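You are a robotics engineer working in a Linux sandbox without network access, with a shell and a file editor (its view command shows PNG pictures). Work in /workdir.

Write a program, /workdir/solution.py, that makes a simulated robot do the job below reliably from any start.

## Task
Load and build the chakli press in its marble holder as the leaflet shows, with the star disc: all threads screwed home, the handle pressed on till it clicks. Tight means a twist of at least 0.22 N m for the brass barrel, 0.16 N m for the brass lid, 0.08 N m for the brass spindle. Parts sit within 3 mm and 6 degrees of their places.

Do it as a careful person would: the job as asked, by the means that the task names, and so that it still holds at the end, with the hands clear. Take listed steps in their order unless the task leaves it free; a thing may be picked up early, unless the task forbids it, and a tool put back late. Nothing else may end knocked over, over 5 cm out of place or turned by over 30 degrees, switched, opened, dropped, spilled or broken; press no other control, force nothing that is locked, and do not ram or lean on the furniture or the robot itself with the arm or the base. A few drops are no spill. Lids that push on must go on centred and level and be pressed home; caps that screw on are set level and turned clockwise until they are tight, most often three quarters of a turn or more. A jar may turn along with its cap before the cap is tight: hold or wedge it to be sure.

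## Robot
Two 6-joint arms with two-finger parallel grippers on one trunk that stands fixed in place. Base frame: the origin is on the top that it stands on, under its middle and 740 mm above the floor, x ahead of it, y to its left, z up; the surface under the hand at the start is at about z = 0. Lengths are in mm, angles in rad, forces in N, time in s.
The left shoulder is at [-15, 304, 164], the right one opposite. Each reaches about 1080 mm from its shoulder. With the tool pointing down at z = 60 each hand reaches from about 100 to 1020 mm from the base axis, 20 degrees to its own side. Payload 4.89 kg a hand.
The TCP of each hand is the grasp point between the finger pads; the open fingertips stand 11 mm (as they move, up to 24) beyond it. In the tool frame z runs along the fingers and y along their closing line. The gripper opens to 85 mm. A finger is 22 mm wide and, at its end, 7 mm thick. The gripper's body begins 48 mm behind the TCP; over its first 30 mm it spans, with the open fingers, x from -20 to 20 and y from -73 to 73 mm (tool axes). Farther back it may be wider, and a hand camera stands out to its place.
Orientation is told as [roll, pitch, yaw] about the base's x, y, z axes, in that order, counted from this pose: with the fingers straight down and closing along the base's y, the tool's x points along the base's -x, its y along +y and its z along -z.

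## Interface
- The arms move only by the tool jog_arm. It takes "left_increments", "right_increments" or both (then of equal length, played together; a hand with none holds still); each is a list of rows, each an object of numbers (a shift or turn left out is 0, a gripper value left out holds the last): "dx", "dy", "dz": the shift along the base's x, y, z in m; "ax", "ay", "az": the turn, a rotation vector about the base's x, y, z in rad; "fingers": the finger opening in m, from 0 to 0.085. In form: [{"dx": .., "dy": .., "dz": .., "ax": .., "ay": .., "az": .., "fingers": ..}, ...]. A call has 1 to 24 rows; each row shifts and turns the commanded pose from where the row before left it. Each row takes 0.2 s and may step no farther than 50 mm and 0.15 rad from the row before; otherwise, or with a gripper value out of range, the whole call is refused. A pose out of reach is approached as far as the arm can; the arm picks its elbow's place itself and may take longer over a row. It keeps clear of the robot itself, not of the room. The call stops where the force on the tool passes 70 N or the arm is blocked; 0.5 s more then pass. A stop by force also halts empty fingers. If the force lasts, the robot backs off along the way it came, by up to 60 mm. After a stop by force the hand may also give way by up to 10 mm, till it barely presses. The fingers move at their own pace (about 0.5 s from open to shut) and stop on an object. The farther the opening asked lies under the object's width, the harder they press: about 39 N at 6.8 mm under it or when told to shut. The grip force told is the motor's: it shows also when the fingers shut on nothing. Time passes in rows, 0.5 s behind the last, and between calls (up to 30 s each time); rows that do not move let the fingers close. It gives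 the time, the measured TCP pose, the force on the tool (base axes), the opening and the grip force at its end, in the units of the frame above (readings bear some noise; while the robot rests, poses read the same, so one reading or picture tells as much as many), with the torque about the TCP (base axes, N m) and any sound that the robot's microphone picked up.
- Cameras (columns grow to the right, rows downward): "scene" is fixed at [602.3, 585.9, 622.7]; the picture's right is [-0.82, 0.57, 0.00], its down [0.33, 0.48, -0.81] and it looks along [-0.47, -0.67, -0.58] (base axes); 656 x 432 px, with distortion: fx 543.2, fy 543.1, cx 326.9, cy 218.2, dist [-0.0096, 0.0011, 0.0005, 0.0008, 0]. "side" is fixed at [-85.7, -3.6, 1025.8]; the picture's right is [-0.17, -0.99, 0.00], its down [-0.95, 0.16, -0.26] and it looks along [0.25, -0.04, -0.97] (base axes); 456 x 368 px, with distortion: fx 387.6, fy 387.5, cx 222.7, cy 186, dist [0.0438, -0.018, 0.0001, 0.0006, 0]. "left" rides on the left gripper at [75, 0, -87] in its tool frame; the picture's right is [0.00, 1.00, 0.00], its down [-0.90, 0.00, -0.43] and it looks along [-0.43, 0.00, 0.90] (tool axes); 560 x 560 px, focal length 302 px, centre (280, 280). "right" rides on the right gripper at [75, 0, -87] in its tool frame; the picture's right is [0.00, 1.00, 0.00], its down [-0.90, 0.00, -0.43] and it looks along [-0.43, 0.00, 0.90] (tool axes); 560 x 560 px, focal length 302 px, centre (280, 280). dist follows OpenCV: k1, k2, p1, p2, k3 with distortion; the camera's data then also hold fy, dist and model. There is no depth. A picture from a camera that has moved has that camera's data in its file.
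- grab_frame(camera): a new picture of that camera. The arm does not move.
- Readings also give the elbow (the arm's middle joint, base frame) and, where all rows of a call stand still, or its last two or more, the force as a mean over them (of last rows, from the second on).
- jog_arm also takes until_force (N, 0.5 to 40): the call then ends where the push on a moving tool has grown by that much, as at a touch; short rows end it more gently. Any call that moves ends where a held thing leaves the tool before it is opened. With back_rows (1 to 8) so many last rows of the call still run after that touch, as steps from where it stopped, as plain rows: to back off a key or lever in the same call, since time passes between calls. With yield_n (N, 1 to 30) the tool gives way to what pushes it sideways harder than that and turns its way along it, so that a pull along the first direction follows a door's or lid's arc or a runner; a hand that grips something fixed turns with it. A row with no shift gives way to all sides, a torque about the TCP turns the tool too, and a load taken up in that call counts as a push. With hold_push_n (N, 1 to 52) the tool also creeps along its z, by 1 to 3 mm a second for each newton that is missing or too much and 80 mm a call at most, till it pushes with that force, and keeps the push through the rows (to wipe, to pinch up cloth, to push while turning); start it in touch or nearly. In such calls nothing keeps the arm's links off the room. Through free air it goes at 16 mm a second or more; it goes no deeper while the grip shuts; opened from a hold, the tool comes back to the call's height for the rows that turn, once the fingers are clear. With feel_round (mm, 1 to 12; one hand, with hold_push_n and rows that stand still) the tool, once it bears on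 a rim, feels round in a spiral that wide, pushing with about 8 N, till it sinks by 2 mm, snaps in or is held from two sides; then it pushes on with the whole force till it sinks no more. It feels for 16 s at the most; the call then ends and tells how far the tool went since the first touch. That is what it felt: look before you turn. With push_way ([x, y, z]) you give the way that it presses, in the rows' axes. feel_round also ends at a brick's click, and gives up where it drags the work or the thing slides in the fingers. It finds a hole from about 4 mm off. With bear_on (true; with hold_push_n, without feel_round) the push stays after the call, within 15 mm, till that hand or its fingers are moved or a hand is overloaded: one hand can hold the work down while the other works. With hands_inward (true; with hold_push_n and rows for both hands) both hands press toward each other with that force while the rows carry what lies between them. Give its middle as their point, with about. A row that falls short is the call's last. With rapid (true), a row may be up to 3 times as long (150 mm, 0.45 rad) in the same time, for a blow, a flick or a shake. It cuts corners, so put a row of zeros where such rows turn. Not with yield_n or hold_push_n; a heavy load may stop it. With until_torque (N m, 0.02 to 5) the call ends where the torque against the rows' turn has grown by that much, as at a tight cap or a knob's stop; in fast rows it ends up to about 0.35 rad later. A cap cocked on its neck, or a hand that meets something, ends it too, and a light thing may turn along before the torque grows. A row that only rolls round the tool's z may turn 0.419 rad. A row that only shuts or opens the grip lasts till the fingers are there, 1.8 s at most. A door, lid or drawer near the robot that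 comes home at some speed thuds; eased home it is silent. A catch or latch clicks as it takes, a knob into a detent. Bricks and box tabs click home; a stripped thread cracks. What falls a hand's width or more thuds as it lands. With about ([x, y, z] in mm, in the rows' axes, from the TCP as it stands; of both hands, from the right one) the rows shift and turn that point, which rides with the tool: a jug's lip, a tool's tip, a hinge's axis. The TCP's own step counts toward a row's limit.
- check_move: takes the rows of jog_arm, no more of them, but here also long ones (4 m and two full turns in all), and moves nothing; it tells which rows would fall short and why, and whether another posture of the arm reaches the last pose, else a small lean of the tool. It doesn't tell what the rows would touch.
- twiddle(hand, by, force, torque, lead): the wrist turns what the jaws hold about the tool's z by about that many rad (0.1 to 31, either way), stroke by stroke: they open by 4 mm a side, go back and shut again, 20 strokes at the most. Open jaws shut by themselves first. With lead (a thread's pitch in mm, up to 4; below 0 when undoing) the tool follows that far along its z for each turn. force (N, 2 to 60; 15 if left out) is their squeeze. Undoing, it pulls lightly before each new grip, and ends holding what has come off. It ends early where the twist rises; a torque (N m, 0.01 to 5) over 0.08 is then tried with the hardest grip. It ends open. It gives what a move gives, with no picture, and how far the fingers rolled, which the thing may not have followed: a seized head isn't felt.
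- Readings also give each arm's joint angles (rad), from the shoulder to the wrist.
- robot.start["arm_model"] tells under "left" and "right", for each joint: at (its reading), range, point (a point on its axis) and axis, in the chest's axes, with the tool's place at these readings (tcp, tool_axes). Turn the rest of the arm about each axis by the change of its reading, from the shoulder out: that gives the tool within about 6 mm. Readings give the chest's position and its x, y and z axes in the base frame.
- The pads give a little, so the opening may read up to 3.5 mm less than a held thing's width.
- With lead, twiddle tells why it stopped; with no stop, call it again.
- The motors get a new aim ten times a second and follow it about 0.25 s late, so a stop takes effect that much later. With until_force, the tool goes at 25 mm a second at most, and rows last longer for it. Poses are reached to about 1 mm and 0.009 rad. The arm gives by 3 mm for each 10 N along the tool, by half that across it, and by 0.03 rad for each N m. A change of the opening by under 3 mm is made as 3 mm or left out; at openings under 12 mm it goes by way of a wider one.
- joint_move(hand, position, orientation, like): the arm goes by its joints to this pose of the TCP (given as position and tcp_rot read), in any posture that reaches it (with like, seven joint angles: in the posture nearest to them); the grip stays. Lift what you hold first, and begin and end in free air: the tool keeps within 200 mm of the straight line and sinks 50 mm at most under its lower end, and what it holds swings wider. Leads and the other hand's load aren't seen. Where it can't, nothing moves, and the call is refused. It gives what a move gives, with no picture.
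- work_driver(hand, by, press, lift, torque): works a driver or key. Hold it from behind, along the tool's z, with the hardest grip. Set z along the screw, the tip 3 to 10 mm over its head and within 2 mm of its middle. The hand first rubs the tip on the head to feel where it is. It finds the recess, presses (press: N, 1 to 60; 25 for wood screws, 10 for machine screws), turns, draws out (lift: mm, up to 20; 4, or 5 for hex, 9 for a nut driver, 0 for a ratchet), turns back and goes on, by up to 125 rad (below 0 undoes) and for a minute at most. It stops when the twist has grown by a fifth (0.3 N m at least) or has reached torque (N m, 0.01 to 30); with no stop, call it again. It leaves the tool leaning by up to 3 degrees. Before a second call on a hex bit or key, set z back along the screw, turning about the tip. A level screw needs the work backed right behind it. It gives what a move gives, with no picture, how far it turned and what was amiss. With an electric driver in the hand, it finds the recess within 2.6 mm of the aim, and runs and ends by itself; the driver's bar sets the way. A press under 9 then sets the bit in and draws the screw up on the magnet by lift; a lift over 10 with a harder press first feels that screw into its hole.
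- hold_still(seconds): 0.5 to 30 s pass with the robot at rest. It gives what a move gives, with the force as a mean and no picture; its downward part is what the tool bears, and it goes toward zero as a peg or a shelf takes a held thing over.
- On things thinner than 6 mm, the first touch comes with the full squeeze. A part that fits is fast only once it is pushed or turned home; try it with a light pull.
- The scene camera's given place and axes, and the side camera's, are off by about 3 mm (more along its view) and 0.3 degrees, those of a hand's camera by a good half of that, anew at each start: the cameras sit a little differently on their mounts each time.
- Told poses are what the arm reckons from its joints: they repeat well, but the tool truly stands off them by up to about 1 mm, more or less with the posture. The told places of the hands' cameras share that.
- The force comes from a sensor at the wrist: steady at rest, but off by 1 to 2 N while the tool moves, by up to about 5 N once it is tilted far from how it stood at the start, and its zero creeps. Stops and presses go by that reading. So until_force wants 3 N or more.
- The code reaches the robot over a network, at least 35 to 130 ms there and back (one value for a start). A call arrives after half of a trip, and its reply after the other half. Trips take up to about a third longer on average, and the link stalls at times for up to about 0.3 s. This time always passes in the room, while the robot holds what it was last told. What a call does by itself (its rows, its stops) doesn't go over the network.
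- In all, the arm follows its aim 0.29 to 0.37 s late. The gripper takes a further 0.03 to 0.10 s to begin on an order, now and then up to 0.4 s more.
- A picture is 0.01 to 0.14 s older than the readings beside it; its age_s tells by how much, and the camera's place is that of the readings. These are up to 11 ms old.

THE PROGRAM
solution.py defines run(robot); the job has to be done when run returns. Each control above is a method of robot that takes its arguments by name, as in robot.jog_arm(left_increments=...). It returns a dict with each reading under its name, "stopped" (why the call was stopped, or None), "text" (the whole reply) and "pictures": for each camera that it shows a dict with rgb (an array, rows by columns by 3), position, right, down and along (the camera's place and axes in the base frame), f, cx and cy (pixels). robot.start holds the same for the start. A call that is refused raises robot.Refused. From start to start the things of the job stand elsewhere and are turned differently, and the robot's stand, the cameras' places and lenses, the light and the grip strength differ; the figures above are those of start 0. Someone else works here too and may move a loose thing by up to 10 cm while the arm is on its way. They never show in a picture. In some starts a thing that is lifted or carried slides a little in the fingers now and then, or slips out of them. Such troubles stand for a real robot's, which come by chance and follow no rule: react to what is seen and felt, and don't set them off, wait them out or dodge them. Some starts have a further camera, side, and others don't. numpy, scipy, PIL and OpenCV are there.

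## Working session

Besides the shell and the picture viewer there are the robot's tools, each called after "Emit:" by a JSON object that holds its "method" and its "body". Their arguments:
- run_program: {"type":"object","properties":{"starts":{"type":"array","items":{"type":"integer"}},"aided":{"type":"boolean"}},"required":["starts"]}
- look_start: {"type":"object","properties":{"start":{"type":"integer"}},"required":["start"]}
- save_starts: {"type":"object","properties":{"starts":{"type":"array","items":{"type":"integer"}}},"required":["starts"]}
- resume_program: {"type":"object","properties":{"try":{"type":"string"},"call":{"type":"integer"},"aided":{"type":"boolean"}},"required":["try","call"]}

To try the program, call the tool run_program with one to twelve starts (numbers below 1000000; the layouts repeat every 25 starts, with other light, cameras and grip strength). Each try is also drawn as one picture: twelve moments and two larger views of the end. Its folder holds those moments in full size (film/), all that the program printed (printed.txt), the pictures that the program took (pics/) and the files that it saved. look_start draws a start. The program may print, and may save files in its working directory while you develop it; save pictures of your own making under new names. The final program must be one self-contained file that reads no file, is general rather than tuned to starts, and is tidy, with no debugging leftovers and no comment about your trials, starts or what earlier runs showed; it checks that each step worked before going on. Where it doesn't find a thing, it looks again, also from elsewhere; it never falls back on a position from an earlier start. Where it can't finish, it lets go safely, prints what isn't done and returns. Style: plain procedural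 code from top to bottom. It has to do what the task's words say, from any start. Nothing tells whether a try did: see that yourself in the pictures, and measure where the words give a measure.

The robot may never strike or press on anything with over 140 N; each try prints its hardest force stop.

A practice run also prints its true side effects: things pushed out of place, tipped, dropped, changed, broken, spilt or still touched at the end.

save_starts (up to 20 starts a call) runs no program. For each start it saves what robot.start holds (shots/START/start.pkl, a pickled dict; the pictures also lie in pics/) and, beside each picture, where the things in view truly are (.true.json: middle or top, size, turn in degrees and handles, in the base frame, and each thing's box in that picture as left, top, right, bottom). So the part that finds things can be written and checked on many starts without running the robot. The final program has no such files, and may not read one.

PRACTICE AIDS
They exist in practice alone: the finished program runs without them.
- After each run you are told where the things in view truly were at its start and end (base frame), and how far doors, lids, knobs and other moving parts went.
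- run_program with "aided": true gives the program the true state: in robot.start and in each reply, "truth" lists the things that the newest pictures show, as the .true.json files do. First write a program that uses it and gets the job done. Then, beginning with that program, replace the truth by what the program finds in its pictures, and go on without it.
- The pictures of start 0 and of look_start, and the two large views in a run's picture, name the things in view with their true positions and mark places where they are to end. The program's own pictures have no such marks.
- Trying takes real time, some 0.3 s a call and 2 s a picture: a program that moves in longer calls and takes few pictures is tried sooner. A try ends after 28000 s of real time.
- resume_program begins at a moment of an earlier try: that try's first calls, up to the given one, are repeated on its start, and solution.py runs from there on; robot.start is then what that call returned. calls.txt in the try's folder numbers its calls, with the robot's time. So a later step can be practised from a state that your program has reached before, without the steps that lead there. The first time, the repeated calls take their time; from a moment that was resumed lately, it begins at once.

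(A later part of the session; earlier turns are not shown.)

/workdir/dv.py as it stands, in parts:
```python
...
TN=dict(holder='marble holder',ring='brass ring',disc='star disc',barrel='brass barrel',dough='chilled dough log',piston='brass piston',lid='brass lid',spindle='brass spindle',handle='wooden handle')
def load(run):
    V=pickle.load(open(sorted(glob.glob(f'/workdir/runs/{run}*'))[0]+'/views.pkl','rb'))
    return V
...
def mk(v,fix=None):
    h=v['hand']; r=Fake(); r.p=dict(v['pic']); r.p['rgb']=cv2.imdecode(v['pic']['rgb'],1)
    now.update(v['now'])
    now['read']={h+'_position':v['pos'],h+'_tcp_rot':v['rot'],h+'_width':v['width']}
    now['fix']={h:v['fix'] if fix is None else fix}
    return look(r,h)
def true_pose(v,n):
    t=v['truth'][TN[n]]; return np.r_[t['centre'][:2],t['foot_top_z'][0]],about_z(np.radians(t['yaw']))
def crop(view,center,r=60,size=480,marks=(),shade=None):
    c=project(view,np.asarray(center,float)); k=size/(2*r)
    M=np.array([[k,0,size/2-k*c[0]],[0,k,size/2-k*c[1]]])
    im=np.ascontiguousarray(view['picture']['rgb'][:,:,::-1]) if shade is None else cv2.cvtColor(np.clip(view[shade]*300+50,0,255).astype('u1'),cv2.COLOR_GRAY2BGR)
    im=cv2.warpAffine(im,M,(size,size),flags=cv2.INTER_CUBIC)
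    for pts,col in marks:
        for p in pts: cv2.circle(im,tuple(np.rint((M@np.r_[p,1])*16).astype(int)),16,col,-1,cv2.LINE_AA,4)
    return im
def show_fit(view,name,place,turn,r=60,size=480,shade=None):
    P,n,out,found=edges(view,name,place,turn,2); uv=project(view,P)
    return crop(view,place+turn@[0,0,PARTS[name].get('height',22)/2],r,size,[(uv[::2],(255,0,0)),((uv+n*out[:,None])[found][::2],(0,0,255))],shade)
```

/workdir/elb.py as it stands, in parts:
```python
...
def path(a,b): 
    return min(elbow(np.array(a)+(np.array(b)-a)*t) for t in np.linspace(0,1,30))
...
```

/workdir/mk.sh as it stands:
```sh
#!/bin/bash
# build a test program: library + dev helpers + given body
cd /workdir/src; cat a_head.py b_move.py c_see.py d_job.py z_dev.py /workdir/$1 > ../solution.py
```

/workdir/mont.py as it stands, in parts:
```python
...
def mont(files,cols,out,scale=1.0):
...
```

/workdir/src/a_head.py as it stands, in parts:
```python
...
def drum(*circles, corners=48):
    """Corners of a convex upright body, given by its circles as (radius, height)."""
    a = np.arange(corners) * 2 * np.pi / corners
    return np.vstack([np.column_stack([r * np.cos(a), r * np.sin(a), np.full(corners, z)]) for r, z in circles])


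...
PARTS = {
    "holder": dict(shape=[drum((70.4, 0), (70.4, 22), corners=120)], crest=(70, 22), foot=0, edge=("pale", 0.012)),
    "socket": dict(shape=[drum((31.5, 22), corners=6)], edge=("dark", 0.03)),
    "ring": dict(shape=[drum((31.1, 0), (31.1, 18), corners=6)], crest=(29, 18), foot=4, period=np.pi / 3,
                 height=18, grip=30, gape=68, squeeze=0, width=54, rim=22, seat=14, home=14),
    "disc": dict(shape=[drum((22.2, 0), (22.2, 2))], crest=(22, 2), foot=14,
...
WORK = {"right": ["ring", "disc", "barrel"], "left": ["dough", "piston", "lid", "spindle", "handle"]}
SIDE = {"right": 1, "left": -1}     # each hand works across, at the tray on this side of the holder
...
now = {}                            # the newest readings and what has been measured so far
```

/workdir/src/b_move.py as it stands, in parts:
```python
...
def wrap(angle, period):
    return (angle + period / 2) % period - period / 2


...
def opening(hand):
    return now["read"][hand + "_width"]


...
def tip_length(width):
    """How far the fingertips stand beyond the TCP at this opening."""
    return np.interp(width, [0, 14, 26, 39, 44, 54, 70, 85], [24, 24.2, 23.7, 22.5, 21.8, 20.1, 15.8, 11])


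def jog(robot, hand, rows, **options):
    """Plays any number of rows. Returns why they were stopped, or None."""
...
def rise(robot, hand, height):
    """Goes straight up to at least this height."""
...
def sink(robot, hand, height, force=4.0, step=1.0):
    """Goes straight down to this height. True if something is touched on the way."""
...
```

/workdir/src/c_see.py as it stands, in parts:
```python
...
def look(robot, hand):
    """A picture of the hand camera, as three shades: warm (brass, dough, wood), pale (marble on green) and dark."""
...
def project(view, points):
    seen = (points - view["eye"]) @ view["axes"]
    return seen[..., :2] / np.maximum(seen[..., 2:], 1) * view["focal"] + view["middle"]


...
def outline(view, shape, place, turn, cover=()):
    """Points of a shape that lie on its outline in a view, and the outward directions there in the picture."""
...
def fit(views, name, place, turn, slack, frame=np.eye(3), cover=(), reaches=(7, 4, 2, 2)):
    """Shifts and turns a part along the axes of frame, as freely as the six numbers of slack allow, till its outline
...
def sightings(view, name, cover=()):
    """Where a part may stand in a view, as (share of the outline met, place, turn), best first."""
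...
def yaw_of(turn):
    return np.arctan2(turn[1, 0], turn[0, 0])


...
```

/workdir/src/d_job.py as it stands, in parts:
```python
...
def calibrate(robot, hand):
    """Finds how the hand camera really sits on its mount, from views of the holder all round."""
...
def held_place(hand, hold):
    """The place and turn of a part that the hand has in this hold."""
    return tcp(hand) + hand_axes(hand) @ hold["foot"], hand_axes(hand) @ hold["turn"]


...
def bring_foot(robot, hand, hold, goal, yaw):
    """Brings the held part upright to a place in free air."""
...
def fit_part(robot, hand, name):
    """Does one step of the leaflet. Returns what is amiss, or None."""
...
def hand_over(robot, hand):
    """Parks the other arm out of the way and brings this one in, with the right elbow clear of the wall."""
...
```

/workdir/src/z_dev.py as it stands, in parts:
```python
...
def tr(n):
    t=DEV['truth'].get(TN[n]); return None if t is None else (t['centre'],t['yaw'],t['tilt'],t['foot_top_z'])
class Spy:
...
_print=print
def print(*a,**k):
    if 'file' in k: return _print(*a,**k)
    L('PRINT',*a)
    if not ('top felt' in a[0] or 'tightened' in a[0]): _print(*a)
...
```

```bash
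cd /workdir && cat > sh.sh <<'E'
#!/bin/bash
# show part of a log: run start part [n]
awk -v p="$3" '/=====/{on=($0~p)} on' /workdir/runs/$1_start$2/log.txt | sed -E 's/ r\[[^]]*\]//; s/the commanded.*//; s/array//g; s/ +/ /g; s/the force on the tool changed by as much as was asked/TOUCH/' | cut -c1-${5:-200} | head -${4:-40}
E
chmod +x sh.sh; ./sh.sh 031 32 ring; echo; ./sh.sh 031 27 barrel 36
```

```text
[20] ===== ring t 38.2
[25] sightings ring [(0.66, [168.8, 193.3], 21.7), (0.61, [168.8, 193.4], 5.2), (0.57, [168.9, 193.4], 47.3)] TRUE ([172.0, 279.0, 13.0], -94.0, 0, [4.0, 22.0])
[25] sightings disc [(1.0, [61.1, 244.4], -0.0)] TRUE ([61.0, 244.0, 15.0], -94.0, 0, [14.0, 16.0])
[25] sightings barrel [(1.0, [167.1, 193.0], 0.0)] TRUE ([167.0, 193.0, 47.0], -94.0, 0, [4.0, 89.0])
[25] sightings ring [(0.66, [168.8, 193.3], 21.7), (0.61, [168.8, 193.4], 5.2), (0.57, [168.9, 193.4], 47.3)] TRUE ([172.0, 279.0, 13.0], -94.0, 0, [4.0, 22.0])
[30] sightings ring [(0.71, [172.8, 286.3], 25.4)] TRUE ([172.0, 279.0, 13.0], -94.0, 0, [4.0, 22.0])
[30] find_part ring (([173.51, 283.65, -2.08]), 24.6, ([0., 0., 1.])) TRUE ([172.0, 279.0, 13.0], -94.0, 0, [4.0, 22.0])
[30] clearance ring 1.48 -4.1
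[30] clearance ring 2.52 -4.3
[30] clearance ring 0.43 -4.6
[35] sink False to 27.9 p[173.1, 283.3, 27.7] F[0.5, -0.3, 0.6] T[0.03, 0.07, 0.01] w68.0 g0.0
[37] seen_sag ring -2.1012694942687236 TRUE (([ -4.45, -0.43, -23.78]), 0)
[37] take ring (([ 0.15, -0. , -29.88]), 0.0) p[173.0, 283.4, 27.8] F[0.8, -0.2, 0.5] T[0.01, 0.12, 0.02] w54.4 g32.1 TRUE (([ -4.45, -0.43, -23.78]), 0)
[41] sightings holder [(0.99, [146.3, 2.3], 0.0)] TRUE ([146.0, 2.0, 11.0], -89.0, 0, [0.0, 22.0])
[41] seen_sag ring 0.741518195743339 TRUE (([ -4. , -0.49, -23.5 ]), 0)
[41] follow_slide True NOTE slide ring foot0 [ 0.15 -0. -29.88] foot [ 0.15 -0. -32.72] TRUE (([ -4. , -0.49, -23.5 ]), 0) p[146.5, 77.0, 139.5] F[0.6, 0.5, -0.9] T[-0.06, 0.08, 0.01] w54.4 g31.0
[41] aim (([146.3 , 2.34]), np.float64(1.5854582197725038)) holder [146.3 2.34 -0. ] socket 30.8
[42] bring_foot True miss [-0.1 0.08 -0.2 ]
[44] bring_foot True miss [ 0.4 -0.22 0.88]
[45] jog 16 {'dz': -0.001} p[146.5, 2.8, 45.7] F[-0.1, -0.1, 0.5] T[-0.03, -0.02, 0.02] w54.4 g31.4 TOUCH; 
[45] sink True to 44.2 p[146.5, 2.8, 45.7] F[-0.1, -0.1, 0.5] T[-0.03, -0.02, 0.02] w54.4 g31.4
[45] set_in True foot [146.5 3.02 12.98]
[50] jog 18 {'dz': -0.001} p[146.5, 2.5, 59.8] F[0.1, -0.2, 1.0] T[0.03, 0.01, 0.01] w44.8 g0.0 TOUCH; 
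[50] sink True to 50.8 p[146.5, 2.5, 59.8] F[0.1, -0.2, 1.0] T[0.03, 0.01, 0.01] w44.8 g0.0
[50] PRINT ring: top felt at 38.0 mm, should be 32
[52] PRINT Stopped at the ring: it is not at its height. Not done: ring, disc, barrel, dough, piston, lid, spindle, handle.
[52] END t 82.6

[84] ===== barrel t 128.2
[88] sightings barrel [(0.87, [211.5, 201.1], 0.0), (0.72, [212.8, 201.6], 0.0)] TRUE ([212.0, 202.0, 47.0], -97.0, 0, [4.0, 89.0])
[88] sightings barrel [(0.87, [211.5, 201.1], 0.0), (0.72, [212.8, 201.6], 0.0)] TRUE ([212.0, 202.0, 47.0], -97.0, 0, [4.0, 89.0])
[93] sightings barrel [(1.0, [211.3, 201.2], 0.0)] TRUE ([212.0, 202.0, 47.0], -97.0, 0, [4.0, 89.0])
[93] find_part barrel (([211.31, 201.25, 4. ]), 0.0, ([0., 0., 1.])) TRUE ([212.0, 202.0, 47.0], -97.0, 0, [4.0, 89.0])
[100] sink False to 80.0 p[211.2, 201.7, 79.6] F[0.0, -0.2, 0.1] T[0.02, 0.01, 0.0] w62.0 g0.1
[102] seen_sag barrel 0.1207031910673968 TRUE (([ 0.53, 0.13, -75.4 ]), 0)
[102] take barrel (([ 0.08, -0. , -75.9 ]), -1.574) p[211.2, 201.7, 79.9] F[-0.3, 0.1, 0.4] T[-0.01, -0.02, -0.01] w44.4 g29.7 TRUE (([ 0.53, 0.13, -75.4 ]), 0)
[106] sightings holder [(0.98, [167.7, 13.5], 0.0)] TRUE ([169.0, 14.0, 11.0], -98.0, 0, [0.0, 22.0])
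[106] seen_sag barrel 5.526880143946393 TRUE (([ 0.51, 0.1 , -80.9 ]), 0)
[106] follow_slide True NOTE slide barrel foot0 [ 0.08 -0. -75.9 ] foot [ 0.08 -0. -81.31] TRUE (([ 0.51, 0.1 , -80.9 ]), 0) p[167.1, 88.3, 134.4] F[0.6, 0.1, -1.9] T[0.0, 0.1, -0.01] w44.0 g28.6
[106] aim (([167.81, 13.1 ]), 1.5707963267948966) holder [167.68 13.51 -0. ] socket 22.0
[107] bring_foot True miss [0.32 0.09 0.4 ]
[109] bring_foot True miss [ 0.32 0.19 -0.31]
[110] jog 14 {'dz': -0.0009} p[168.4, 13.3, 109.9] F[1.0, 0.4, -2.6] T[0.04, 0.01, 0.0] w44.0 g29.2 TOUCH; 
[110] sink True to 103.8 p[168.4, 13.3, 109.9] F[1.0, 0.4, -2.6] T[0.04, 0.01, 0.0] w44.0 g29.2
[111] jog 2 {} p[169.6, 14.6, 109.4] F[-3.7, -2.3, 5.1] T[0.08, 0.26, -0.06] w44.0 g28.9 None 
[111] set_in False foot [168.87 14.68 28.1 ]
[112] !!MOVED brass ring [169.0, 14.0, 23.0] -96.0 -> [171.0, 13.0, 46.0] -97.0 1 [36.0, 55.0]
[112] !!MOVED star disc [171.0, 14.0, 18.0] -97.0 -> [172.0, 13.0, 41.0] -97.0 1 [39.0, 42.0]
[113] !!MOVED brass ring [171.0, 13.0, 46.0] -97.0 -> [171.0, 14.0, 50.0] -97.0 1 [40.0, 59.0]
[113] !!MOVED star disc [172.0, 13.0, 41.0] -97.0 -> [173.0, 14.0, 45.0] -97.0 1 [44.0, 46.0]
[115] !!MOVED brass ring [171.0, 14.0, 50.0] -97.0 -> [168.0, 89.0, 48.0] -97.0 1 [39.0, 58.0]
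[115] !!MOVED star disc [173.0, 14.0, 45.0] -97.0 -> [169.0, 88.0, 43.0] -98.0 1 [42.0, 45.0]
[116] sightings holder [(0.91, [167.4, 13.3], 0.0), (0.91, [167.4, 13.3], 0.0)] TRUE ([169.0, 14.0, 11.0], -98.0, 0, [0.0, 22.0])
[116] seen_sag barrel 3.6428765041236986 TRUE (([ -0.1 , 0.28, -84. ]), 1)
[116] follow_slide True NOTE slide barrel foot0 [ 0.08 -0. -75.9 ] foot [ 0.08 -0. -84.83] TRUE (([ -0.1 , 0.28, -84. ]), 1) p[167.2, 89.1, 134.5] F[0.5, -0.9, -3.7] T[0.14, 0.07, -0.02] w44.0 g29.3
[116] aim (None, 1.5707963267948966) holder [167.41 13.33 -0. ] socket 22.0
[119] sightings holder [(0.9, [167.8, 13.5], 0.0)] TRUE ([169.0, 14.0, 11.0], -98.0, 0, [0.0, 22.0])
[119] seen_sag barrel -0.22332890817428108 TRUE (([ 0.32, 0.17, -84.1 ]), 1)
[119] follow_slide True NOTE slide barrel foot0 [ 0.08 -0. -75.9 ] foot [ 0.08 -0. -84.83] TRUE (([ 0.32, 0.17, -84.1 ]), 1) p[167.0, 87.6, 136.6] F[0.5, -0.6, -3.8] T[0.09, 0.08, -0.03] w44.0 g29.0
[119] aim (None, 1.5707963267948966) holder [167.77 13.46 -0. ] socket 22.0
[122] sightings holder [(0.9, [167.6, 13.5], -0.0)] TRUE ([169.0, 14.0, 11.0], -98.0, 0, [0.0, 22.0])
[122] seen_sag barrel -0.3071764215825894 TRUE (([ 0.72, -0.83, -83.91]), 1)
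[122] follow_slide True NOTE slide barrel foot0 [ 0.08 -0. -75.9 ] foot [ 0.08 -0. -84.83] TRUE (([ 0.72, -0.83, -83.91]), 1) p[168.0, 88.2, 137.4] F[0.4, -0.7, -3.7] T[0.08, 0.07, -0.03] w44.0 g28.6
[122] aim (None, 1.5707963267948966) holder [167.63 13.53 -0. ] socket 22.0
```

```bash
cd /workdir && cat > t9.py <<'E'
from dv import *
ims=[]
for s in (32,26,27,29):
    V=[v for v in load(f'031_start{s}') if v['part']=='ring' and v['tag'] in('find_part','close_views')][:3]
    for v in V:
        view=mk(v); p,t=true_pose(v,'ring'); ims.append(show_fit(view,'ring',p,t,55 if v['tag']=='find_part' else 75,330))
mont.mont(ims,6,'v/a.png')
E
python3 t9.py; for s in 26 27 29; do ./sh.sh 031 $s ring 30 170| grep -vE "sightings (disc|barrel)|clearance|bring_foot"; done
```

```text
[20] ===== ring t 37.1
[25] sightings ring [(0.69, [268.2, 185.0], 46.9), (0.65, [245.5, 276.2], 35.7), (0.64, [245.4, 276.2], 29.3)] TRUE ([241.0, 273.0, 13.0], -88.0, 0, [4.0, 22.0])
[25] sightings ring [(0.69, [268.2, 185.0], 46.9), (0.65, [245.5, 276.2], 35.7), (0.64, [245.4, 276.2], 29.3)] TRUE ([241.0, 273.0, 13.0], -88.0, 0, [4.0, 22.0])
[30] sightings ring [(0.63, [240.9, 277.5], 30.5)] TRUE ([241.0, 273.0, 13.0], -88.0, 0, [4.0, 22.0])
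[30] find_part ring (([240.94, 276.2 , -0.26]), 31.8, ([-0., -0., 1.])) TRUE ([241.0, 273.0, 13.0], -88.0, 0, [4.0, 22.0])
[35] sink False to 29.7 p[240.8, 275.6, 29.6] F[-0.1, -0.2, 0.0] T[0.04, -0.01, 0.0] w68.0 g0.0
[37] seen_sag ring -0.31702800433597744 TRUE (([ -2.64, -0.07, -25.7 ]), 0)
[37] take ring (([ 0.54, -0. , -29.97]), 0.0) p[240.8, 275.6, 29.7] F[0.0, 0.0, 0.4] T[-0.01, 0.0, -0.01] w54.0 g35.6 TRUE (([ -2.64, -0.07, -25.7 ]), 0)
[41] sightings holder [(1.0, [189.3, -9.1], 0.0)] TRUE ([189.0, -9.0, 11.0], -58.0, 0, [0.0, 22.0])
[41] seen_sag ring -2.139956614789554 TRUE (([ -3.14, -0.09, -26.49]), 0)
[41] follow_slide True NOTE slide ring foot0 [ 0.54 -0. -29.97] foot [ 0.54 -0. -29.97] TRUE (([ -3.14, -0.09, -26.49]), 0) p[189.9, 66.1, 140.5] F[-0.1, 0.3, -1.5] T[-0.
[41] aim (([189.33, -9.1 ]), np.float64(1.0908103357124381)) holder [189.33 -9.1 0. ] socket 2.5
[45] jog 13 {'dz': -0.001} p[188.8, -9.4, 47.9] F[-0.4, -0.5, 1.0] T[0.01, -0.03, 0.0] w54.0 g35.6 TOUCH; 
[45] sink True to 43.1 p[188.8, -9.4, 47.9] F[-0.4, -0.5, 1.0] T[0.01, -0.03, 0.0] w54.0 g35.6
[46] jog 2 {} p[189.5, -7.9, 46.7] F[0.1, 0.6, 0.4] T[-0.02, 0.02, -0.01] w54.0 g35.9 it sank and bears again, or is held from two sides; 
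[46] set_in False foot [189.84 -7.37 16.74]
[50] sightings holder [(1.0, [189.7, -9.3], -0.0)] TRUE ([189.0, -9.0, 11.0], -58.0, 0, [0.0, 22.0])
[50] seen_sag ring -2.4598179057976353 TRUE (([ -2.53, -0.4 , -25.09]), 1)
[50] follow_slide True NOTE slide ring foot0 [ 0.54 -0. -29.97] foot [ 0.54 -0. -29.97] TRUE (([ -2.53, -0.4 , -25.09]), 1) p[189.6, 66.5, 139.1] F[0.3, -0.4, -1.0] T[0.0
[50] aim (([189.7 , -9.29]), np.float64(1.092959742087979)) holder [189.7 -9.29 0. ] socket 2.6
[55] jog 13 {'dz': -0.001} p[189.0, -9.7, 47.7] F[0.0, -0.3, 0.8] T[0.0, 0.01, -0.02] w54.0 g36.5 TOUCH; 
[20] ===== ring t 36.3
[25] sightings ring [(0.94, [224.1, 289.8], 22.5), (0.93, [224.1, 289.7], 22.9), (0.89, [224.5, 290.2], 21.4)] TRUE ([223.0, 288.0, 13.0], -97.0, 0, [4.0, 22.0])
[25] sightings ring [(0.94, [224.1, 289.8], 22.5), (0.93, [224.1, 289.7], 22.9), (0.89, [224.5, 290.2], 21.4)] TRUE ([223.0, 288.0, 13.0], -97.0, 0, [4.0, 22.0])
[30] sightings ring [(1.0, [221.8, 288.0], 22.6), (1.0, [221.8, 288.0], 22.7), (1.0, [221.8, 288.0], 22.7)] TRUE ([223.0, 288.0, 13.0], -97.0, 0, [4.0, 22.0])
[30] find_part ring (([221.77, 287.97, 4. ]), 22.7, ([-0., -0., 1.])) TRUE ([223.0, 288.0, 13.0], -97.0, 0, [4.0, 22.0])
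[35] sink False to 34.0 p[221.4, 287.7, 34.0] F[0.2, -0.6, 0.2] T[0.09, 0.03, 0.0] w68.0 g0.1
[37] seen_sag ring -0.5046777877899089 TRUE (([ 0.44, -0.51, -30.2 ]), 0)
[37] take ring (([ 0.4, -0. , -30.2]), 0.0) p[221.4, 287.7, 34.2] F[0.0, -0.7, 0.6] T[0.12, -0.05, 0.0] w54.0 g29.6 TRUE (([ 0.44, -0.51, -30.2 ]), 0)
[41] sightings holder [(0.99, [171.5, 16.1], 0.0)] TRUE ([173.0, 17.0, 11.0], -101.0, 0, [0.0, 22.0])
[41] seen_sag ring -1.500200146948984 TRUE (([ 1.3 , -0.28, -30.3 ]), 0)
[41] follow_slide True ring foot0 [ 0.4 -0. -30.2] foot [ 0.4 -0. -30.2] TRUE (([ 1.3 , -0.28, -30.3 ]), 0) p[171.7, 90.7, 140.3] F[0.0, -0.3, -1.1] T[0.05, 0.01, -0.01] 
[41] aim (([171.53, 16.14]), np.float64(1.391612770158338)) holder [171.53 16.14 -0. ] socket 19.7
[45] jog 14 {'dz': -0.0009} p[171.8, 15.6, 50.0] F[1.8, 0.1, -0.4] T[0.05, 0.03, -0.04] w54.0 g29.5 TOUCH; 
[45] sink True to 43.1 p[171.8, 15.6, 50.0] F[1.8, 0.1, -0.4] T[0.05, 0.03, -0.04] w54.0 g29.5
[46] !!MOVED marble holder [173.0, 17.0, 11.0] -101.0 -> [169.0, 14.0, 11.0] -98.0 0 [0.0, 22.0]
[46] jog 2 {} p[168.6, 12.7, 43.9] F[-2.6, 6.1, 5.2] T[0.12, 0.07, -0.3] w54.0 g29.4 None 
[46] set_in True foot [168.67 13.19 13.7 ]
[51] jog 17 {'dz': -0.001} p[171.9, 17.2, 53.4] F[0.1, -0.3, 1.2] T[0.07, 0.02, 0.0] w44.8 g0.0 TOUCH; 
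[51] sink True to 50.8 p[171.9, 17.2, 53.4] F[0.1, -0.3, 1.2] T[0.07, 0.02, 0.0] w44.8 g0.0
[51] PRINT ring: top felt at 31.6 mm, should be 32
[20] ===== ring t 38.8
[25] sightings ring [(0.64, [185.9, 179.8], 48.9), (0.62, [186.1, 179.8], -1.0), (0.57, [186.1, 179.7], 23.0)] TRUE ([180.0, 269.0, 13.0], -90.0, 0, [4.0, 22.0])
[25] sightings ring [(0.64, [185.9, 179.8], 48.9), (0.62, [186.1, 179.8], -1.0), (0.57, [186.1, 179.7], 23.0)] TRUE ([180.0, 269.0, 13.0], -90.0, 0, [4.0, 22.0])
[30] sightings ring [] TRUE ([180.0, 269.0, 13.0], -90.0, 0, [4.0, 22.0])
[33] sightings ring [(0.68, [185.5, 225.0], 13.0), (0.61, [181.7, 276.9], -17.7), (0.6, [181.8, 277.9], 40.6)] TRUE ([180.0, 269.0, 13.0], -90.0, 0, [4.0, 22.0])
[33] sightings ring [(0.68, [185.5, 225.0], 13.0), (0.61, [181.7, 276.9], -17.7), (0.6, [181.8, 277.9], 40.6)] TRUE ([180.0, 269.0, 13.0], -90.0, 0, [4.0, 22.0])
[38] sightings ring [(0.77, [181.2, 270.8], 29.9), (0.77, [181.2, 270.8], 29.9)] TRUE ([180.0, 269.0, 13.0], -90.0, 0, [4.0, 22.0])
[38] find_part ring (([180.61, 270.48, 4. ]), 29.2, ([ 0., -0., 1.])) TRUE ([180.0, 269.0, 13.0], -90.0, 0, [4.0, 22.0])
[43] sink False to 34.0 p[181.0, 270.7, 33.8] F[0.4, 0.0, 0.8] T[-0.01, 0.04, 0.01] w68.0 g0.1
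[45] seen_sag ring 0.7020168479284776 TRUE (([ -1.7 , -0.22, -29.9 ]), 0)
[45] take ring (([ -0.22, 0. , -29.9 ]), 0.0) p[180.8, 270.7, 33.9] F[0.3, 0.3, 0.2] T[-0.04, 0.02, 0.01] w54.0 g29.6 TRUE (([ -1.7 , -0.22, -29.9 ]), 0)
[49] sightings holder [(0.99, [150.2, -5.2], 0.0)] TRUE ([150.0, -6.0, 11.0], -91.0, 0, [0.0, 22.0])
[49] seen_sag ring -0.6200765667623642 TRUE (([ -1.34, 0.47, -29.7 ]), 0)
[49] follow_slide True ring foot0 [ -0.22 0. -29.9 ] foot [ -0.22 0. -29.9 ] TRUE (([ -1.34, 0.47, -29.7 ]), 0) p[150.5, 70.4, 139.7] F[0.5, 0.6, -0.8] T[-0.09, 0.08, -0.
[49] aim (([150.18, -5.18]), np.float64(1.5556827250478917)) holder [150.18 -5.18 0. ] socket 29.1
[53] jog 13 {'dz': -0.001} p[150.0, -4.7, 50.5] F[0.3, 0.2, -0.9] T[-0.05, 0.03, -0.01] w54.0 g29.6 TOUCH; 
[53] sink True to 43.1 p[150.0, -4.7, 50.5] F[0.3, 0.2, -0.9] T[-0.05, 0.03, -0.01] w54.0 g29.6
[54] !!MOVED marble holder [150.0, -6.0, 11.0] -91.0 -> [151.0, -12.0, 11.0] -90.0 0 [0.0, 22.0]
[54] jog 2 {} p[151.0, -9.4, 43.8] F[-0.9, -6.1, 9.3] T[0.04, 0.0, -0.01] w54.0 g29.5 None 
[54] set_in True foot [150.91 -9.68 13.9 ]
[59] jog 18 {'dz': -0.001} p[149.8, -4.5, 53.7] F[0.6, -0.2, 1.3] T[0.01, 0.08, 0.0] w44.8 g0.3 TOUCH; 
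```

View /workdir/v/a.png

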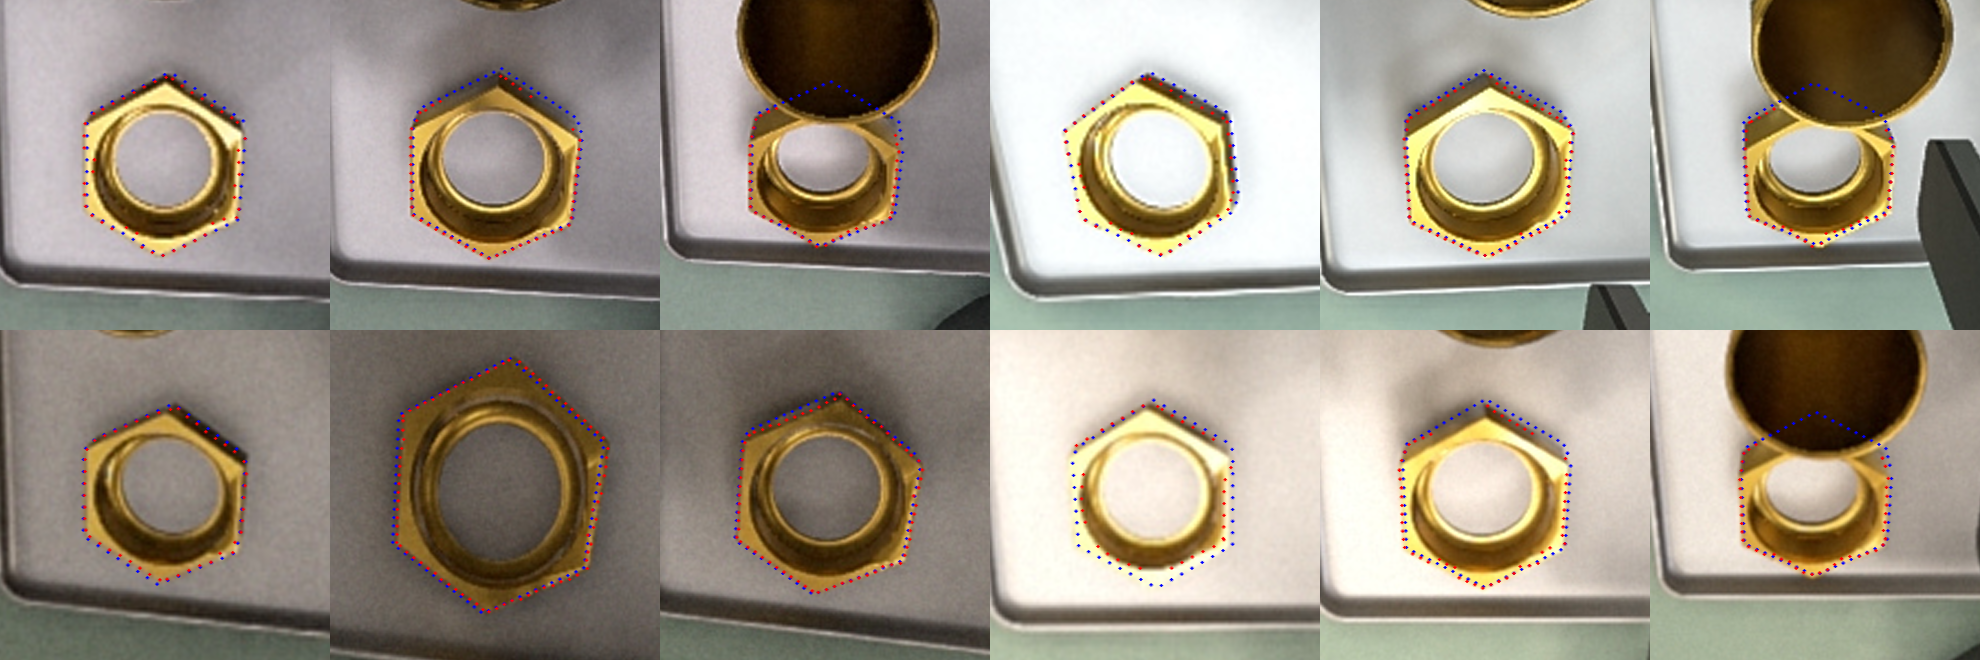

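```bash
cd /workdir && cat > t9.py <<'E'
import glob,re,numpy as np
rows={}
for f in sorted(glob.glob('runs/02[2489]*/log.txt')+glob.glob('runs/031*/log.txt')):
    L=open(f).read().split('\n'); part=None
    for i,l in enumerate(L):
        if '=====' in l: part=l.split()[2]
        if 'jog 2 {}' in l:
            j=i-1
            while 'sink' not in L[j]: j-=1
            g=lambda s,k: np.array(eval(re.search(k+r'(\[[^\]]*\])',s).group(1)))
            a,b=g(L[j],' p'),g(l,' p')
            rows.setdefault(part,[]).append(f"{f[5:8]}/{f.split('start')[1].split('/')[0]} d{np.round(b-a,1).tolist()} F{g(l,' F').tolist()} {l.split(' g')[-1][5:25].strip()}")
for k,v in rows.items():
    print(k,len(v))
    for x in v[:12]: print('   ',x)
E
python3 t9.py
```

```text
ring 23
    022/1 d[1.3, 0.5, -6.9] F[0.2, -0.2, 0.8] it sank and bears a
    022/3 d[-1.9, -1.0, -5.8] F[-0.4, -1.5, 0.5] it sank and bears a
    024/11 d[1.8, -1.0, -6.1] F[0.4, 0.1, -1.3] it sank and bears a
    024/14 d[0.4, -0.5, -5.9] F[-0.2, 0.2, 1.4] it sank and bears a
    024/5 d[1.7, -1.0, -1.0] F[1.3, -2.3, -1.7] it sank and bears a
    024/7 d[0.8, 0.8, -4.2] F[4.3, 1.6, -3.4] None
    024/8 d[-1.2, -1.7, -5.4] F[-2.0, 5.6, 0.2] None
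    024/8 d[-1.5, -0.4, -4.5] F[-0.3, 0.5, 0.6] it sank and bears a
    024/8 d[0.6, 0.9, 0.0] F[-0.8, -1.2, -0.2] it sank and bears a
    024/8 d[0.0, -0.1, -0.3] F[1.3, -0.4, -0.1] it sank and bears a
    024/9 d[1.6, -11.9, 0.5] F[-1.6, 4.4, 4.3] None
    024/9 d[1.1, -4.5, 0.7] F[0.1, -0.1, 0.4] it sank and bears a
lid 14
    022/1 d[1.5, 1.1, -2.2] F[-5.0, -2.6, 8.2] None
    022/2 d[-0.8, 0.9, -3.0] F[3.8, -3.4, 6.4] None
    022/4 d[-0.2, 1.2, -2.9] F[-0.4, -4.0, 8.7] None
    024/13 d[-0.2, 0.4, -4.0] F[3.8, -3.6, 6.0] None
    024/7 d[-1.2, 1.5, -2.3] F[2.3, -4.4, 5.7] None
    029/15 d[0.5, 1.9, -2.6] F[-1.1, -4.4, 9.1] None
    029/19 d[1.3, 0.7, -2.1] F[-6.5, -0.6, 8.3] None
    029/24 d[-0.5, 1.4, -3.0] F[-1.2, -4.2, 6.0] None
    029/5 d[-0.1, 1.1, -3.8] F[0.8, -4.4, 6.3] None
    029/9 d[1.4, 0.0, -0.4] F[-7.1, 1.7, 9.0] None
    031/25 d[1.5, 0.6, -5.8] F[0.7, -3.1, 6.9] None
    031/26 d[-1.5, -0.8, -4.0] F[-3.4, -1.7, 6.7] None
handle 12
    022/1 d[0.6, 0.0, -8.8] F[0.5, 0.9, 1.9] it sank and bears a
    022/2 d[2.4, 0.0, -8.6] F[-2.9, -0.2, 7.1] None
    022/3 d[2.6, 0.6, -7.7] F[-2.1, -0.4, 7.7] None
    022/4 d[0.9, 1.7, -8.0] F[-2.5, -1.8, 7.8] None
    024/7 d[2.8, -0.2, -9.0] F[-2.6, -0.5, 6.5] None
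    029/12 d[0.9, -2.0, -9.4] F[-0.2, 2.6, 6.1] None
    029/15 d[0.6, -2.8, -8.5] F[-0.7, 3.0, 9.3] None
    029/5 d[2.3, 1.0, -9.2] F[-3.2, -0.4, 8.6] None
    031/25 d[2.1, -1.2, -8.8] F[-1.8, 0.6, 7.8] None
    031/29 d[2.9, 0.6, -9.2] F[-2.7, -0.8, 7.1] None
    031/34 d[0.3, -1.8, -9.2] F[-1.0, 1.7, 7.5] None
    031/36 d[0.0, -2.4, -8.6] F[-0.5, 2.4, 7.4] None
barrel 7
    022/3 d[-0.8, 1.3, -6.9] F[-6.6, -1.7, 6.4] None
    022/4 d[-1.0, -0.7, -6.6] F[0.0, 3.8, 5.8] None
    024/12 d[0.2, -1.7, -5.4] F[-3.9, 2.8, 7.1] None
    029/5 d[1.2, -0.4, -6.2] F[0.0, 6.0, 7.3] None
    031/25 d[-0.2, 1.7, -5.3] F[-1.2, -4.5, 6.4] None
    031/26 d[-2.7, 1.8, -7.0] F[-4.8, -2.1, 3.9] None
    031/27 d[1.2, 1.3, -0.5] F[-3.7, -2.3, 5.1] None
spindle 1
    024/12 d[-1.5, 1.8, -2.0] F[1.7, 0.5, 7.1] None
piston 1
    031/34 d[0.8, 1.7, -17.5] F[-2.4, -4.2, 6.9] None
```

```bash
cd /workdir && cat > tb.py <<'E'

def run(robot):
    robot=Spy(robot); to_do = WORK["right"] + WORK["left"]
    now.update({"read": robot.start, "fix": {hand: np.zeros(6) for hand in SIDE}, "holder": np.array([175.0, 0.0, 0.0]),"top": 22, "carry": None, "to do": to_do, "seen": {}})
    global set_in
    real=set_in
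    def test(robot,h,n,hold,axis,yaw):
        part=PARTS[n]; hang,tips=-hold['foot'][2],tip_length(opening(h))
        if n in ('ring','barrel','lid','handle'):
          for off in ((0,0),(1.2,0),(-1.2,0),(0,1.2),(0,-1.2),(2.4,0),(0,-2.4)):
            bring_foot(robot,h,hold,np.r_[axis+off,part['rim']+4+max(tips-hang,0)],yaw); p0=held_place(h,hold)[0]
            jog(robot,h,[{}]*2); f0=np.array(now['read'][h+'_ft_force'])
            sink(robot,h,part['seat']+(1.5 if n=='ring' else 2.5)+hang,force=3.5); p1=held_place(h,hold)[0]
            s=f"{n} {off} from {(p0[:2]-axis).round(1)} touch {(p1-np.r_[axis,0]).round(1)}"
            if p1[2]>part['seat']+3.2:
                try:
                    jog(robot,h,[{}]*6,hold_push_n=5,yield_n=1); p2=held_place(h,hold)[0]
                    s+=f" -> {(p2-np.r_[axis,0]).round(1)} F{(now['read'][h+'_ft_force']-f0).round(1)} rot{np.round(now['read'][h+'_tcp_rot'],3)} {now['read']['stopped']}"
                except robot.Refused as e: s+=' REFUSED '+str(e)[:200]
                if p2[2]<part['seat']+2.5 and n!='ring': _print(s); return True
            look(robot,h); _print(s,tr('holder')[:2])
            rise(robot,h,part['rim']+8+hang)
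        return real(robot,h,n,hold,axis,yaw)
    set_in=test
    for h in ('right','left'):
        hand_over(robot,h); calibrate(robot,h)
        for n in WORK[h]:
            r=fit_part(robot,h,n); to_do.pop(0)
            if r: _print(n,r); return
E
./mk.sh tb.py
```

```text
(no output)
```

Emit:
{"method": "run_program", "body": {"starts": [28], "aided": true}}

```text
start 28: the program ran to its end; ended at 776 s after 503 calls; force stops 0; side effects: none; picture: runs/032_start28/film.png
truly, at the start (base frame, mm): marble holder middle [139.0, 5.0, 11.0], turned -84.0 degrees; brass ring middle [172.0, 270.0, 13.0], turned -91.0 degrees; star disc middle [62.0, 230.0, 15.0], turned -91.0 degrees; chilled dough log middle [214.0, -189.0, 32.0], turned -96.0 degrees; brass piston middle [137.0, -181.0, 16.0], turned -96.0 degrees; brass barrel middle [170.0, 183.0, 47.0], turned -91.0 degrees; brass lid middle [124.0, -270.0, 16.0], turned -96.0 degrees; brass spindle middle [203.0, -282.0, 45.0], turned -96.0 degrees; wooden handle middle [54.0, -220.0, 13.0], turned -96.0 degrees; press leaflet middle [393.0, 0.0, 133.0], turned -93.0 degrees; spindle tray middle [134.0, -229.0, 13.0], turned -96.0 degrees
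truly, at the end (base frame, mm): marble holder middle [139.0, 4.0, 11.0], turned -84.0 degrees; brass ring middle [140.0, 4.0, 23.0], turned -85.0 degrees; star disc middle [139.0, 4.0, 18.0], turned -92.0 degrees; chilled dough log middle [140.0, 5.0, 47.0], turned -99.0 degrees; brass piston middle [140.0, 3.0, 87.0], turned -99.0 degrees; brass barrel middle [140.0, 4.0, 61.0], turned -103.0 degrees; brass lid middle [140.0, 4.0, 106.0], turned -137.0 degrees; brass spindle middle [140.0, 4.0, 145.0], turned -96.0 degrees; wooden handle middle [140.0, 4.0, 183.0], turned -84.0 degrees; press leaflet middle [393.0, 0.0, 133.0], turned -93.0 degrees; ribbon disc middle [36.0, 176.0, 15.0], turned -91.0 degrees; disc tray middle [109.0, 229.0, 7.0], turned -91.0 degrees; spindle tray middle [134.0, -229.0, 13.0], turned -96.0 degrees; sev disc middle [39.0, 286.0, 15.0], turned -91.0 degrees
ring (0, 0) from [0.2 0.5] touch [ 0.1  0.1 20.3] -> [-0.1  0.4 14.1] F[-0.6 -1.7  6.4] rot[ 0.   -0.    1.68] None ([139.0, 5.0, 11.0], -84.0)
ring (1.2, 0) from [0.5 0.3] touch [ 0.6 -0.1 20.9] -> [ 0.2  0.4 19.7] F[-2.3 -0.1  4.2] rot[-0.01  0.    1.68] None ([139.0, 5.0, 11.0], -84.0)
ring (-1.2, 0) from [-1.   0.1] touch [-1.   0.3 15.6] ([139.0, 5.0, 11.0], -84.0)
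ring (0, 1.2) from [-0.2  1.7] touch [-0.   1.6 21. ] -> [-0.1  1.7 20.9] F[-0.7 -1.3  6.7] rot[ 0.   -0.    1.69] None ([139.0, 5.0, 11.0], -84.0)
ring (0, -1.2) from [ 0.1 -0.8] touch [-0.3 -1.  21. ] -> [-0.3 -0.3 18.6] F[-0.2  1.6 -0.7] rot[ 0.   -0.01  1.68] None ([139.0, 5.0, 11.0], -84.0)
ring (2.4, 0) from [ 3.  -0.3] touch [ 3.   0.1 21.9] -> [ 3.1  0.2 21.9] F[ 0.  -0.4  4.8] rot[-0.01  0.01  1.68] None ([139.0, 5.0, 11.0], -84.0)
ring (0, -2.4) from [-0.2 -2.9] touch [-0.1 -3.5 22. ] -> [-0.2 -3.6 21.9] F[-0.2 -0.3  4.4] rot[-0.    0.    1.69] None ([139.0, 5.0, 11.0], -84.0)
barrel (0, 0) from [-0.2  0.3] touch [-0.2  0.5 27.1] ([139.0, 5.0, 11.0], -84.0)
barrel (1.2, 0) from [2. 0.] touch [ 2.5  0.5 32.4] -> [ 2.4  0.5 32. ] F[-0.5 -0.8  4.6] rot[-0.    0.    1.57] None ([139.0, 5.0, 11.0], -84.0)
barrel (-1.2, 0) from [-1.6 -0.2] touch [-1.7 -0.2 30.8] -> [-1.2  0.4 25. ] F[-0.3  1.4  5.1] rot[-0.    0.    1.57] None
lid (0, 0) from [-0.2  0.5] touch [  0.3  -0.  102.1] ([140.0, 5.0, 11.0], -84.0)
lid (1.2, 0) from [0.9 0. ] touch [  0.7  -0.3 101.6] ([140.0, 5.0, 11.0], -84.0)
lid (-1.2, 0) from [-0.8 -0.1] touch [ -0.6   0.  103.6] -> [ -0.2  -0.4 100.3] F[1.1 0.6 6.1] rot[ 0.    0.   -1.57] None
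handle (0, 0) from [0.1 0. ] touch [  0.2  -0.1 180.9] -> [  0.4  -0.9 173.3] F[0. 0. 0.] rot[-0.    0.   -1.46] None
```

```bash
cd /workdir && nproc && cat > bench.py <<'E'
import sys,pickle,glob,os
os.environ['OMP_NUM_THREADS']='1'; os.environ['OPENBLAS_NUM_THREADS']='1'
import dv
from dv import *
from multiprocessing import Pool
cv2.setNumThreads(1)
if len(sys.argv)>1: exec(open(sys.argv[1]).read(),dv.__dict__); from dv import *
def covers(v,n):
    return [np.vstack(PARTS[m]['shape'])@true_pose(v,m)[1].T+true_pose(v,m)[0] for m in ('barrel','dough') if m!=n and TN[m] in v['truth'] and v['truth'][TN[m]]['foot_top_z'][0]<6]
def one(d):
    V=pickle.load(open(d+'/views.pkl','rb')); out=[]; done=set()
    for i,v in enumerate(V):
        n=v['part']
        if n is None or TN[n] not in v['truth']: continue
        t=v['truth'][TN[n]]
        if t.get('tilt',0)>2 or abs(t['foot_top_z'][0]-PARTS[n]['foot'])>1: continue
        p,R=true_pose(v,n)
        if v['tag']=='find_part' and v['pos'][2]>200 and ('o',n) not in done:
            done.add(('o',n)); s=sightings(mk(v),n)
            good=[x for x in s if np.linalg.norm((x[1]-p)[:2])<9]; bad=[x for x in s if np.linalg.norm((x[1]-p)[:2])>=15]
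            out.append(('o',n,d,good[0][0] if good else 0,bad[0][0] if bad else 0))
        if v['tag']=='close_views' and V[i-1]['tag']!='close_views' and i+1<len(V) and V[i+1]['tag']=='close_views' and ('c',n) not in done:
            views=[mk(v),mk(V[i+1])]
            if np.linalg.norm(views[0]['eye'][:2]-p[:2])>(100 if n=='ring' else 60): continue
            done.add(('c',n))
            s=[x for x in sightings(views[0],n) if np.linalg.norm((x[1]-p)[:2])<12]
            if not s: out.append(('c',n,d,0,np.full(3,np.nan),np.full(3,np.nan))); continue
            slack=[5,5,15,0,0,0.1 if 'period' in PARTS[n] else 0]
            q,T,share=fit(views,n,s[0][1],s[0][2],slack,cover=covers(v,n),reaches=(10,7,4,2,2))
            q2,T2,_=fit(views[:1],n,np.r_[q[:2],p[2]],T,[3,3,0]+slack[3:],reaches=(3,2))
            out.append(('c',n,d,share,q-p,np.r_[(q2-p)[:2],np.degrees(wrap(yaw_of(T2)-yaw_of(R)-(np.pi/2 if n=='xx' else 0),PARTS[n]['period'])) if 'period' in PARTS[n] else 0]))
    return out
if __name__=='__main__':
    ds=[d for d in sorted(glob.glob('runs/0[2-9][0-9]_*')) if d[5:8]>='024' and os.path.exists(d+'/views.pkl')]
    with Pool() as P: R=sum(P.map(one,ds),[])
    for n in list(TN)[1:]:
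        o=[r for r in R if r[:2]==('o',n)]; c=[r for r in R if r[:2]==('c',n)]
        g,b=np.array([r[3] for r in o]),np.array([r[4] for r in o]); e=np.array([r[4] for r in c]); e2=np.array([r[5] for r in c])
        print(f"{n:8} over n={len(o)} miss={(g==0).sum()} 2nd={((b>=g)&(g>0)).sum()} share p10 {np.percentile(g,10):.2f} bad max {b.max():.2f} | close n={len(c)} min share {min(r[3] for r in c):.2f} z {np.nanmean(e[:,2]):.1f}±{np.nanstd(e[:,2]):.1f} max {np.nanmax(abs(e[:,2])):.1f} xy sd {np.nanstd(e2[:,:2],0)} mean {np.nanmean(e2,0)} max {np.nanmax(abs(e2),0)}")
    pickle.dump(R,open('v/bench.pkl','wb'))
E
time python3 bench.py
```

```text
2
ring     over n=34 miss=10 2nd=1 share p10 0.00 bad max 0.68 | close n=26 min share 0.00 z -0.0±1.8 max 5.5 xy sd [0.86 1.18] mean [ 0.1  0.1 -0.2] max [2.39 4.24 1.24]
disc     over n=31 miss=0 2nd=0 share p10 1.00 bad max 0.00 | close n=25 min share 1.00 z -0.1±1.1 max 2.5 xy sd [1.06 0.7 ] mean [-0.15 -0.3   0.  ] max [2.15 1.46 0.  ]
barrel   over n=31 miss=0 2nd=0 share p10 0.78 bad max 0.00 | close n=24 min share 0.75 z -0.9±0.7 max 2.2 xy sd [0.82 0.76] mean [ 0.02 -0.01  0.  ] max [1.86 2.21 0.  ]
dough    over n=27 miss=0 2nd=0 share p10 1.00 bad max 0.00 | close n=19 min share 0.95 z -0.1±0.9 max 2.2 xy sd [0.98 0.64] mean [-0.12 -0.2   0.  ] max [1.81 1.61 0.  ]
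piston   over n=27 miss=0 2nd=0 share p10 1.00 bad max 0.84 | close n=21 min share 0.91 z 1.0±0.8 max 2.9 xy sd [0.99 0.58] mean [ 0.05 -0.24  0.  ] max [1.74 1.04 0.  ]
lid      over n=27 miss=0 2nd=0 share p10 0.97 bad max 0.00 | close n=21 min share 0.90 z 1.2±1.1 max 2.7 xy sd [0.79 0.7 ] mean [ 0.12 -0.52  0.  ] max [1.48 1.86 0.  ]
spindle  over n=27 miss=0 2nd=0 share p10 0.79 bad max 0.00 | close n=19 min share 0.82 z 0.4±0.9 max 2.5 xy sd [0.86 0.66] mean [-0.03 -0.17  0.  ] max [1.61 1.6  0.  ]
handle   over n=26 miss=0 2nd=0 share p10 0.95 bad max 0.00 | close n=19 min share 0.92 z -1.0±0.8 max 2.6 xy sd [0.87 0.8 ] mean [ 0.06 -0.33 -0.17] max [1.56 1.81 0.64]
real	0m52.595s
user	1m25.699s
sys	0m5.327s
```

```bash
cd /workdir && cat > t9.py <<'E'
from dv import *
ims=[]
for s in ('031_start32','031_start26','031_start29','031_start34'):
    V=[v for v in load(s) if v['part']=='ring' and v['tag'] in('find_part','close_views')][:2]
    for v,r in zip(V,(42,58)):
        view=mk(v); p,t=true_pose(v,'ring'); P,n=outline(view,PARTS['ring']['shape'],p,t)
        m=[(project(view,P)[::4],(255,0,0)),(project(view,drum((17.5,3),corners=24)+p),(0,0,255))]
        ims.append(np.vstack([crop(view,p+[0,0,10],r,240,m),crop(view,p+[0,0,10],r,240,shade='warm')]))
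mont.mont(ims,8,'v/a.png')
R=pickle.load(open('v/bench.pkl','rb'))
print([(r[2][5:],round(r[3],2),round(r[4],2)) for r in R if r[:2]==('o','ring') and r[3]<0.7])
E
python3 t9.py
```

```text
[('024_start11', np.float64(0.64), np.float64(0.64)), ('024_start12', 0, np.float64(0.58)), ('024_start5', 0, np.float64(0.62)), ('024_start8', 0, np.float64(0.66)), ('029_start12', 0, np.float64(0.62)), ('029_start20', np.float64(0.58), np.float64(0.62)), ('029_start22', 0, np.float64(0.63)), ('029_start8', 0, np.float64(0.64)), ('030_start17', 0, np.float64(0.62)), ('030_start20', np.float64(0.63), np.float64(0.59)), ('030_start8', 0, np.float64(0.64)), ('031_start26', np.float64(0.62), np.float64(0.6)), ('031_start29', 0, np.float64(0.62)), ('031_start32', 0, np.float64(0.66))]
```

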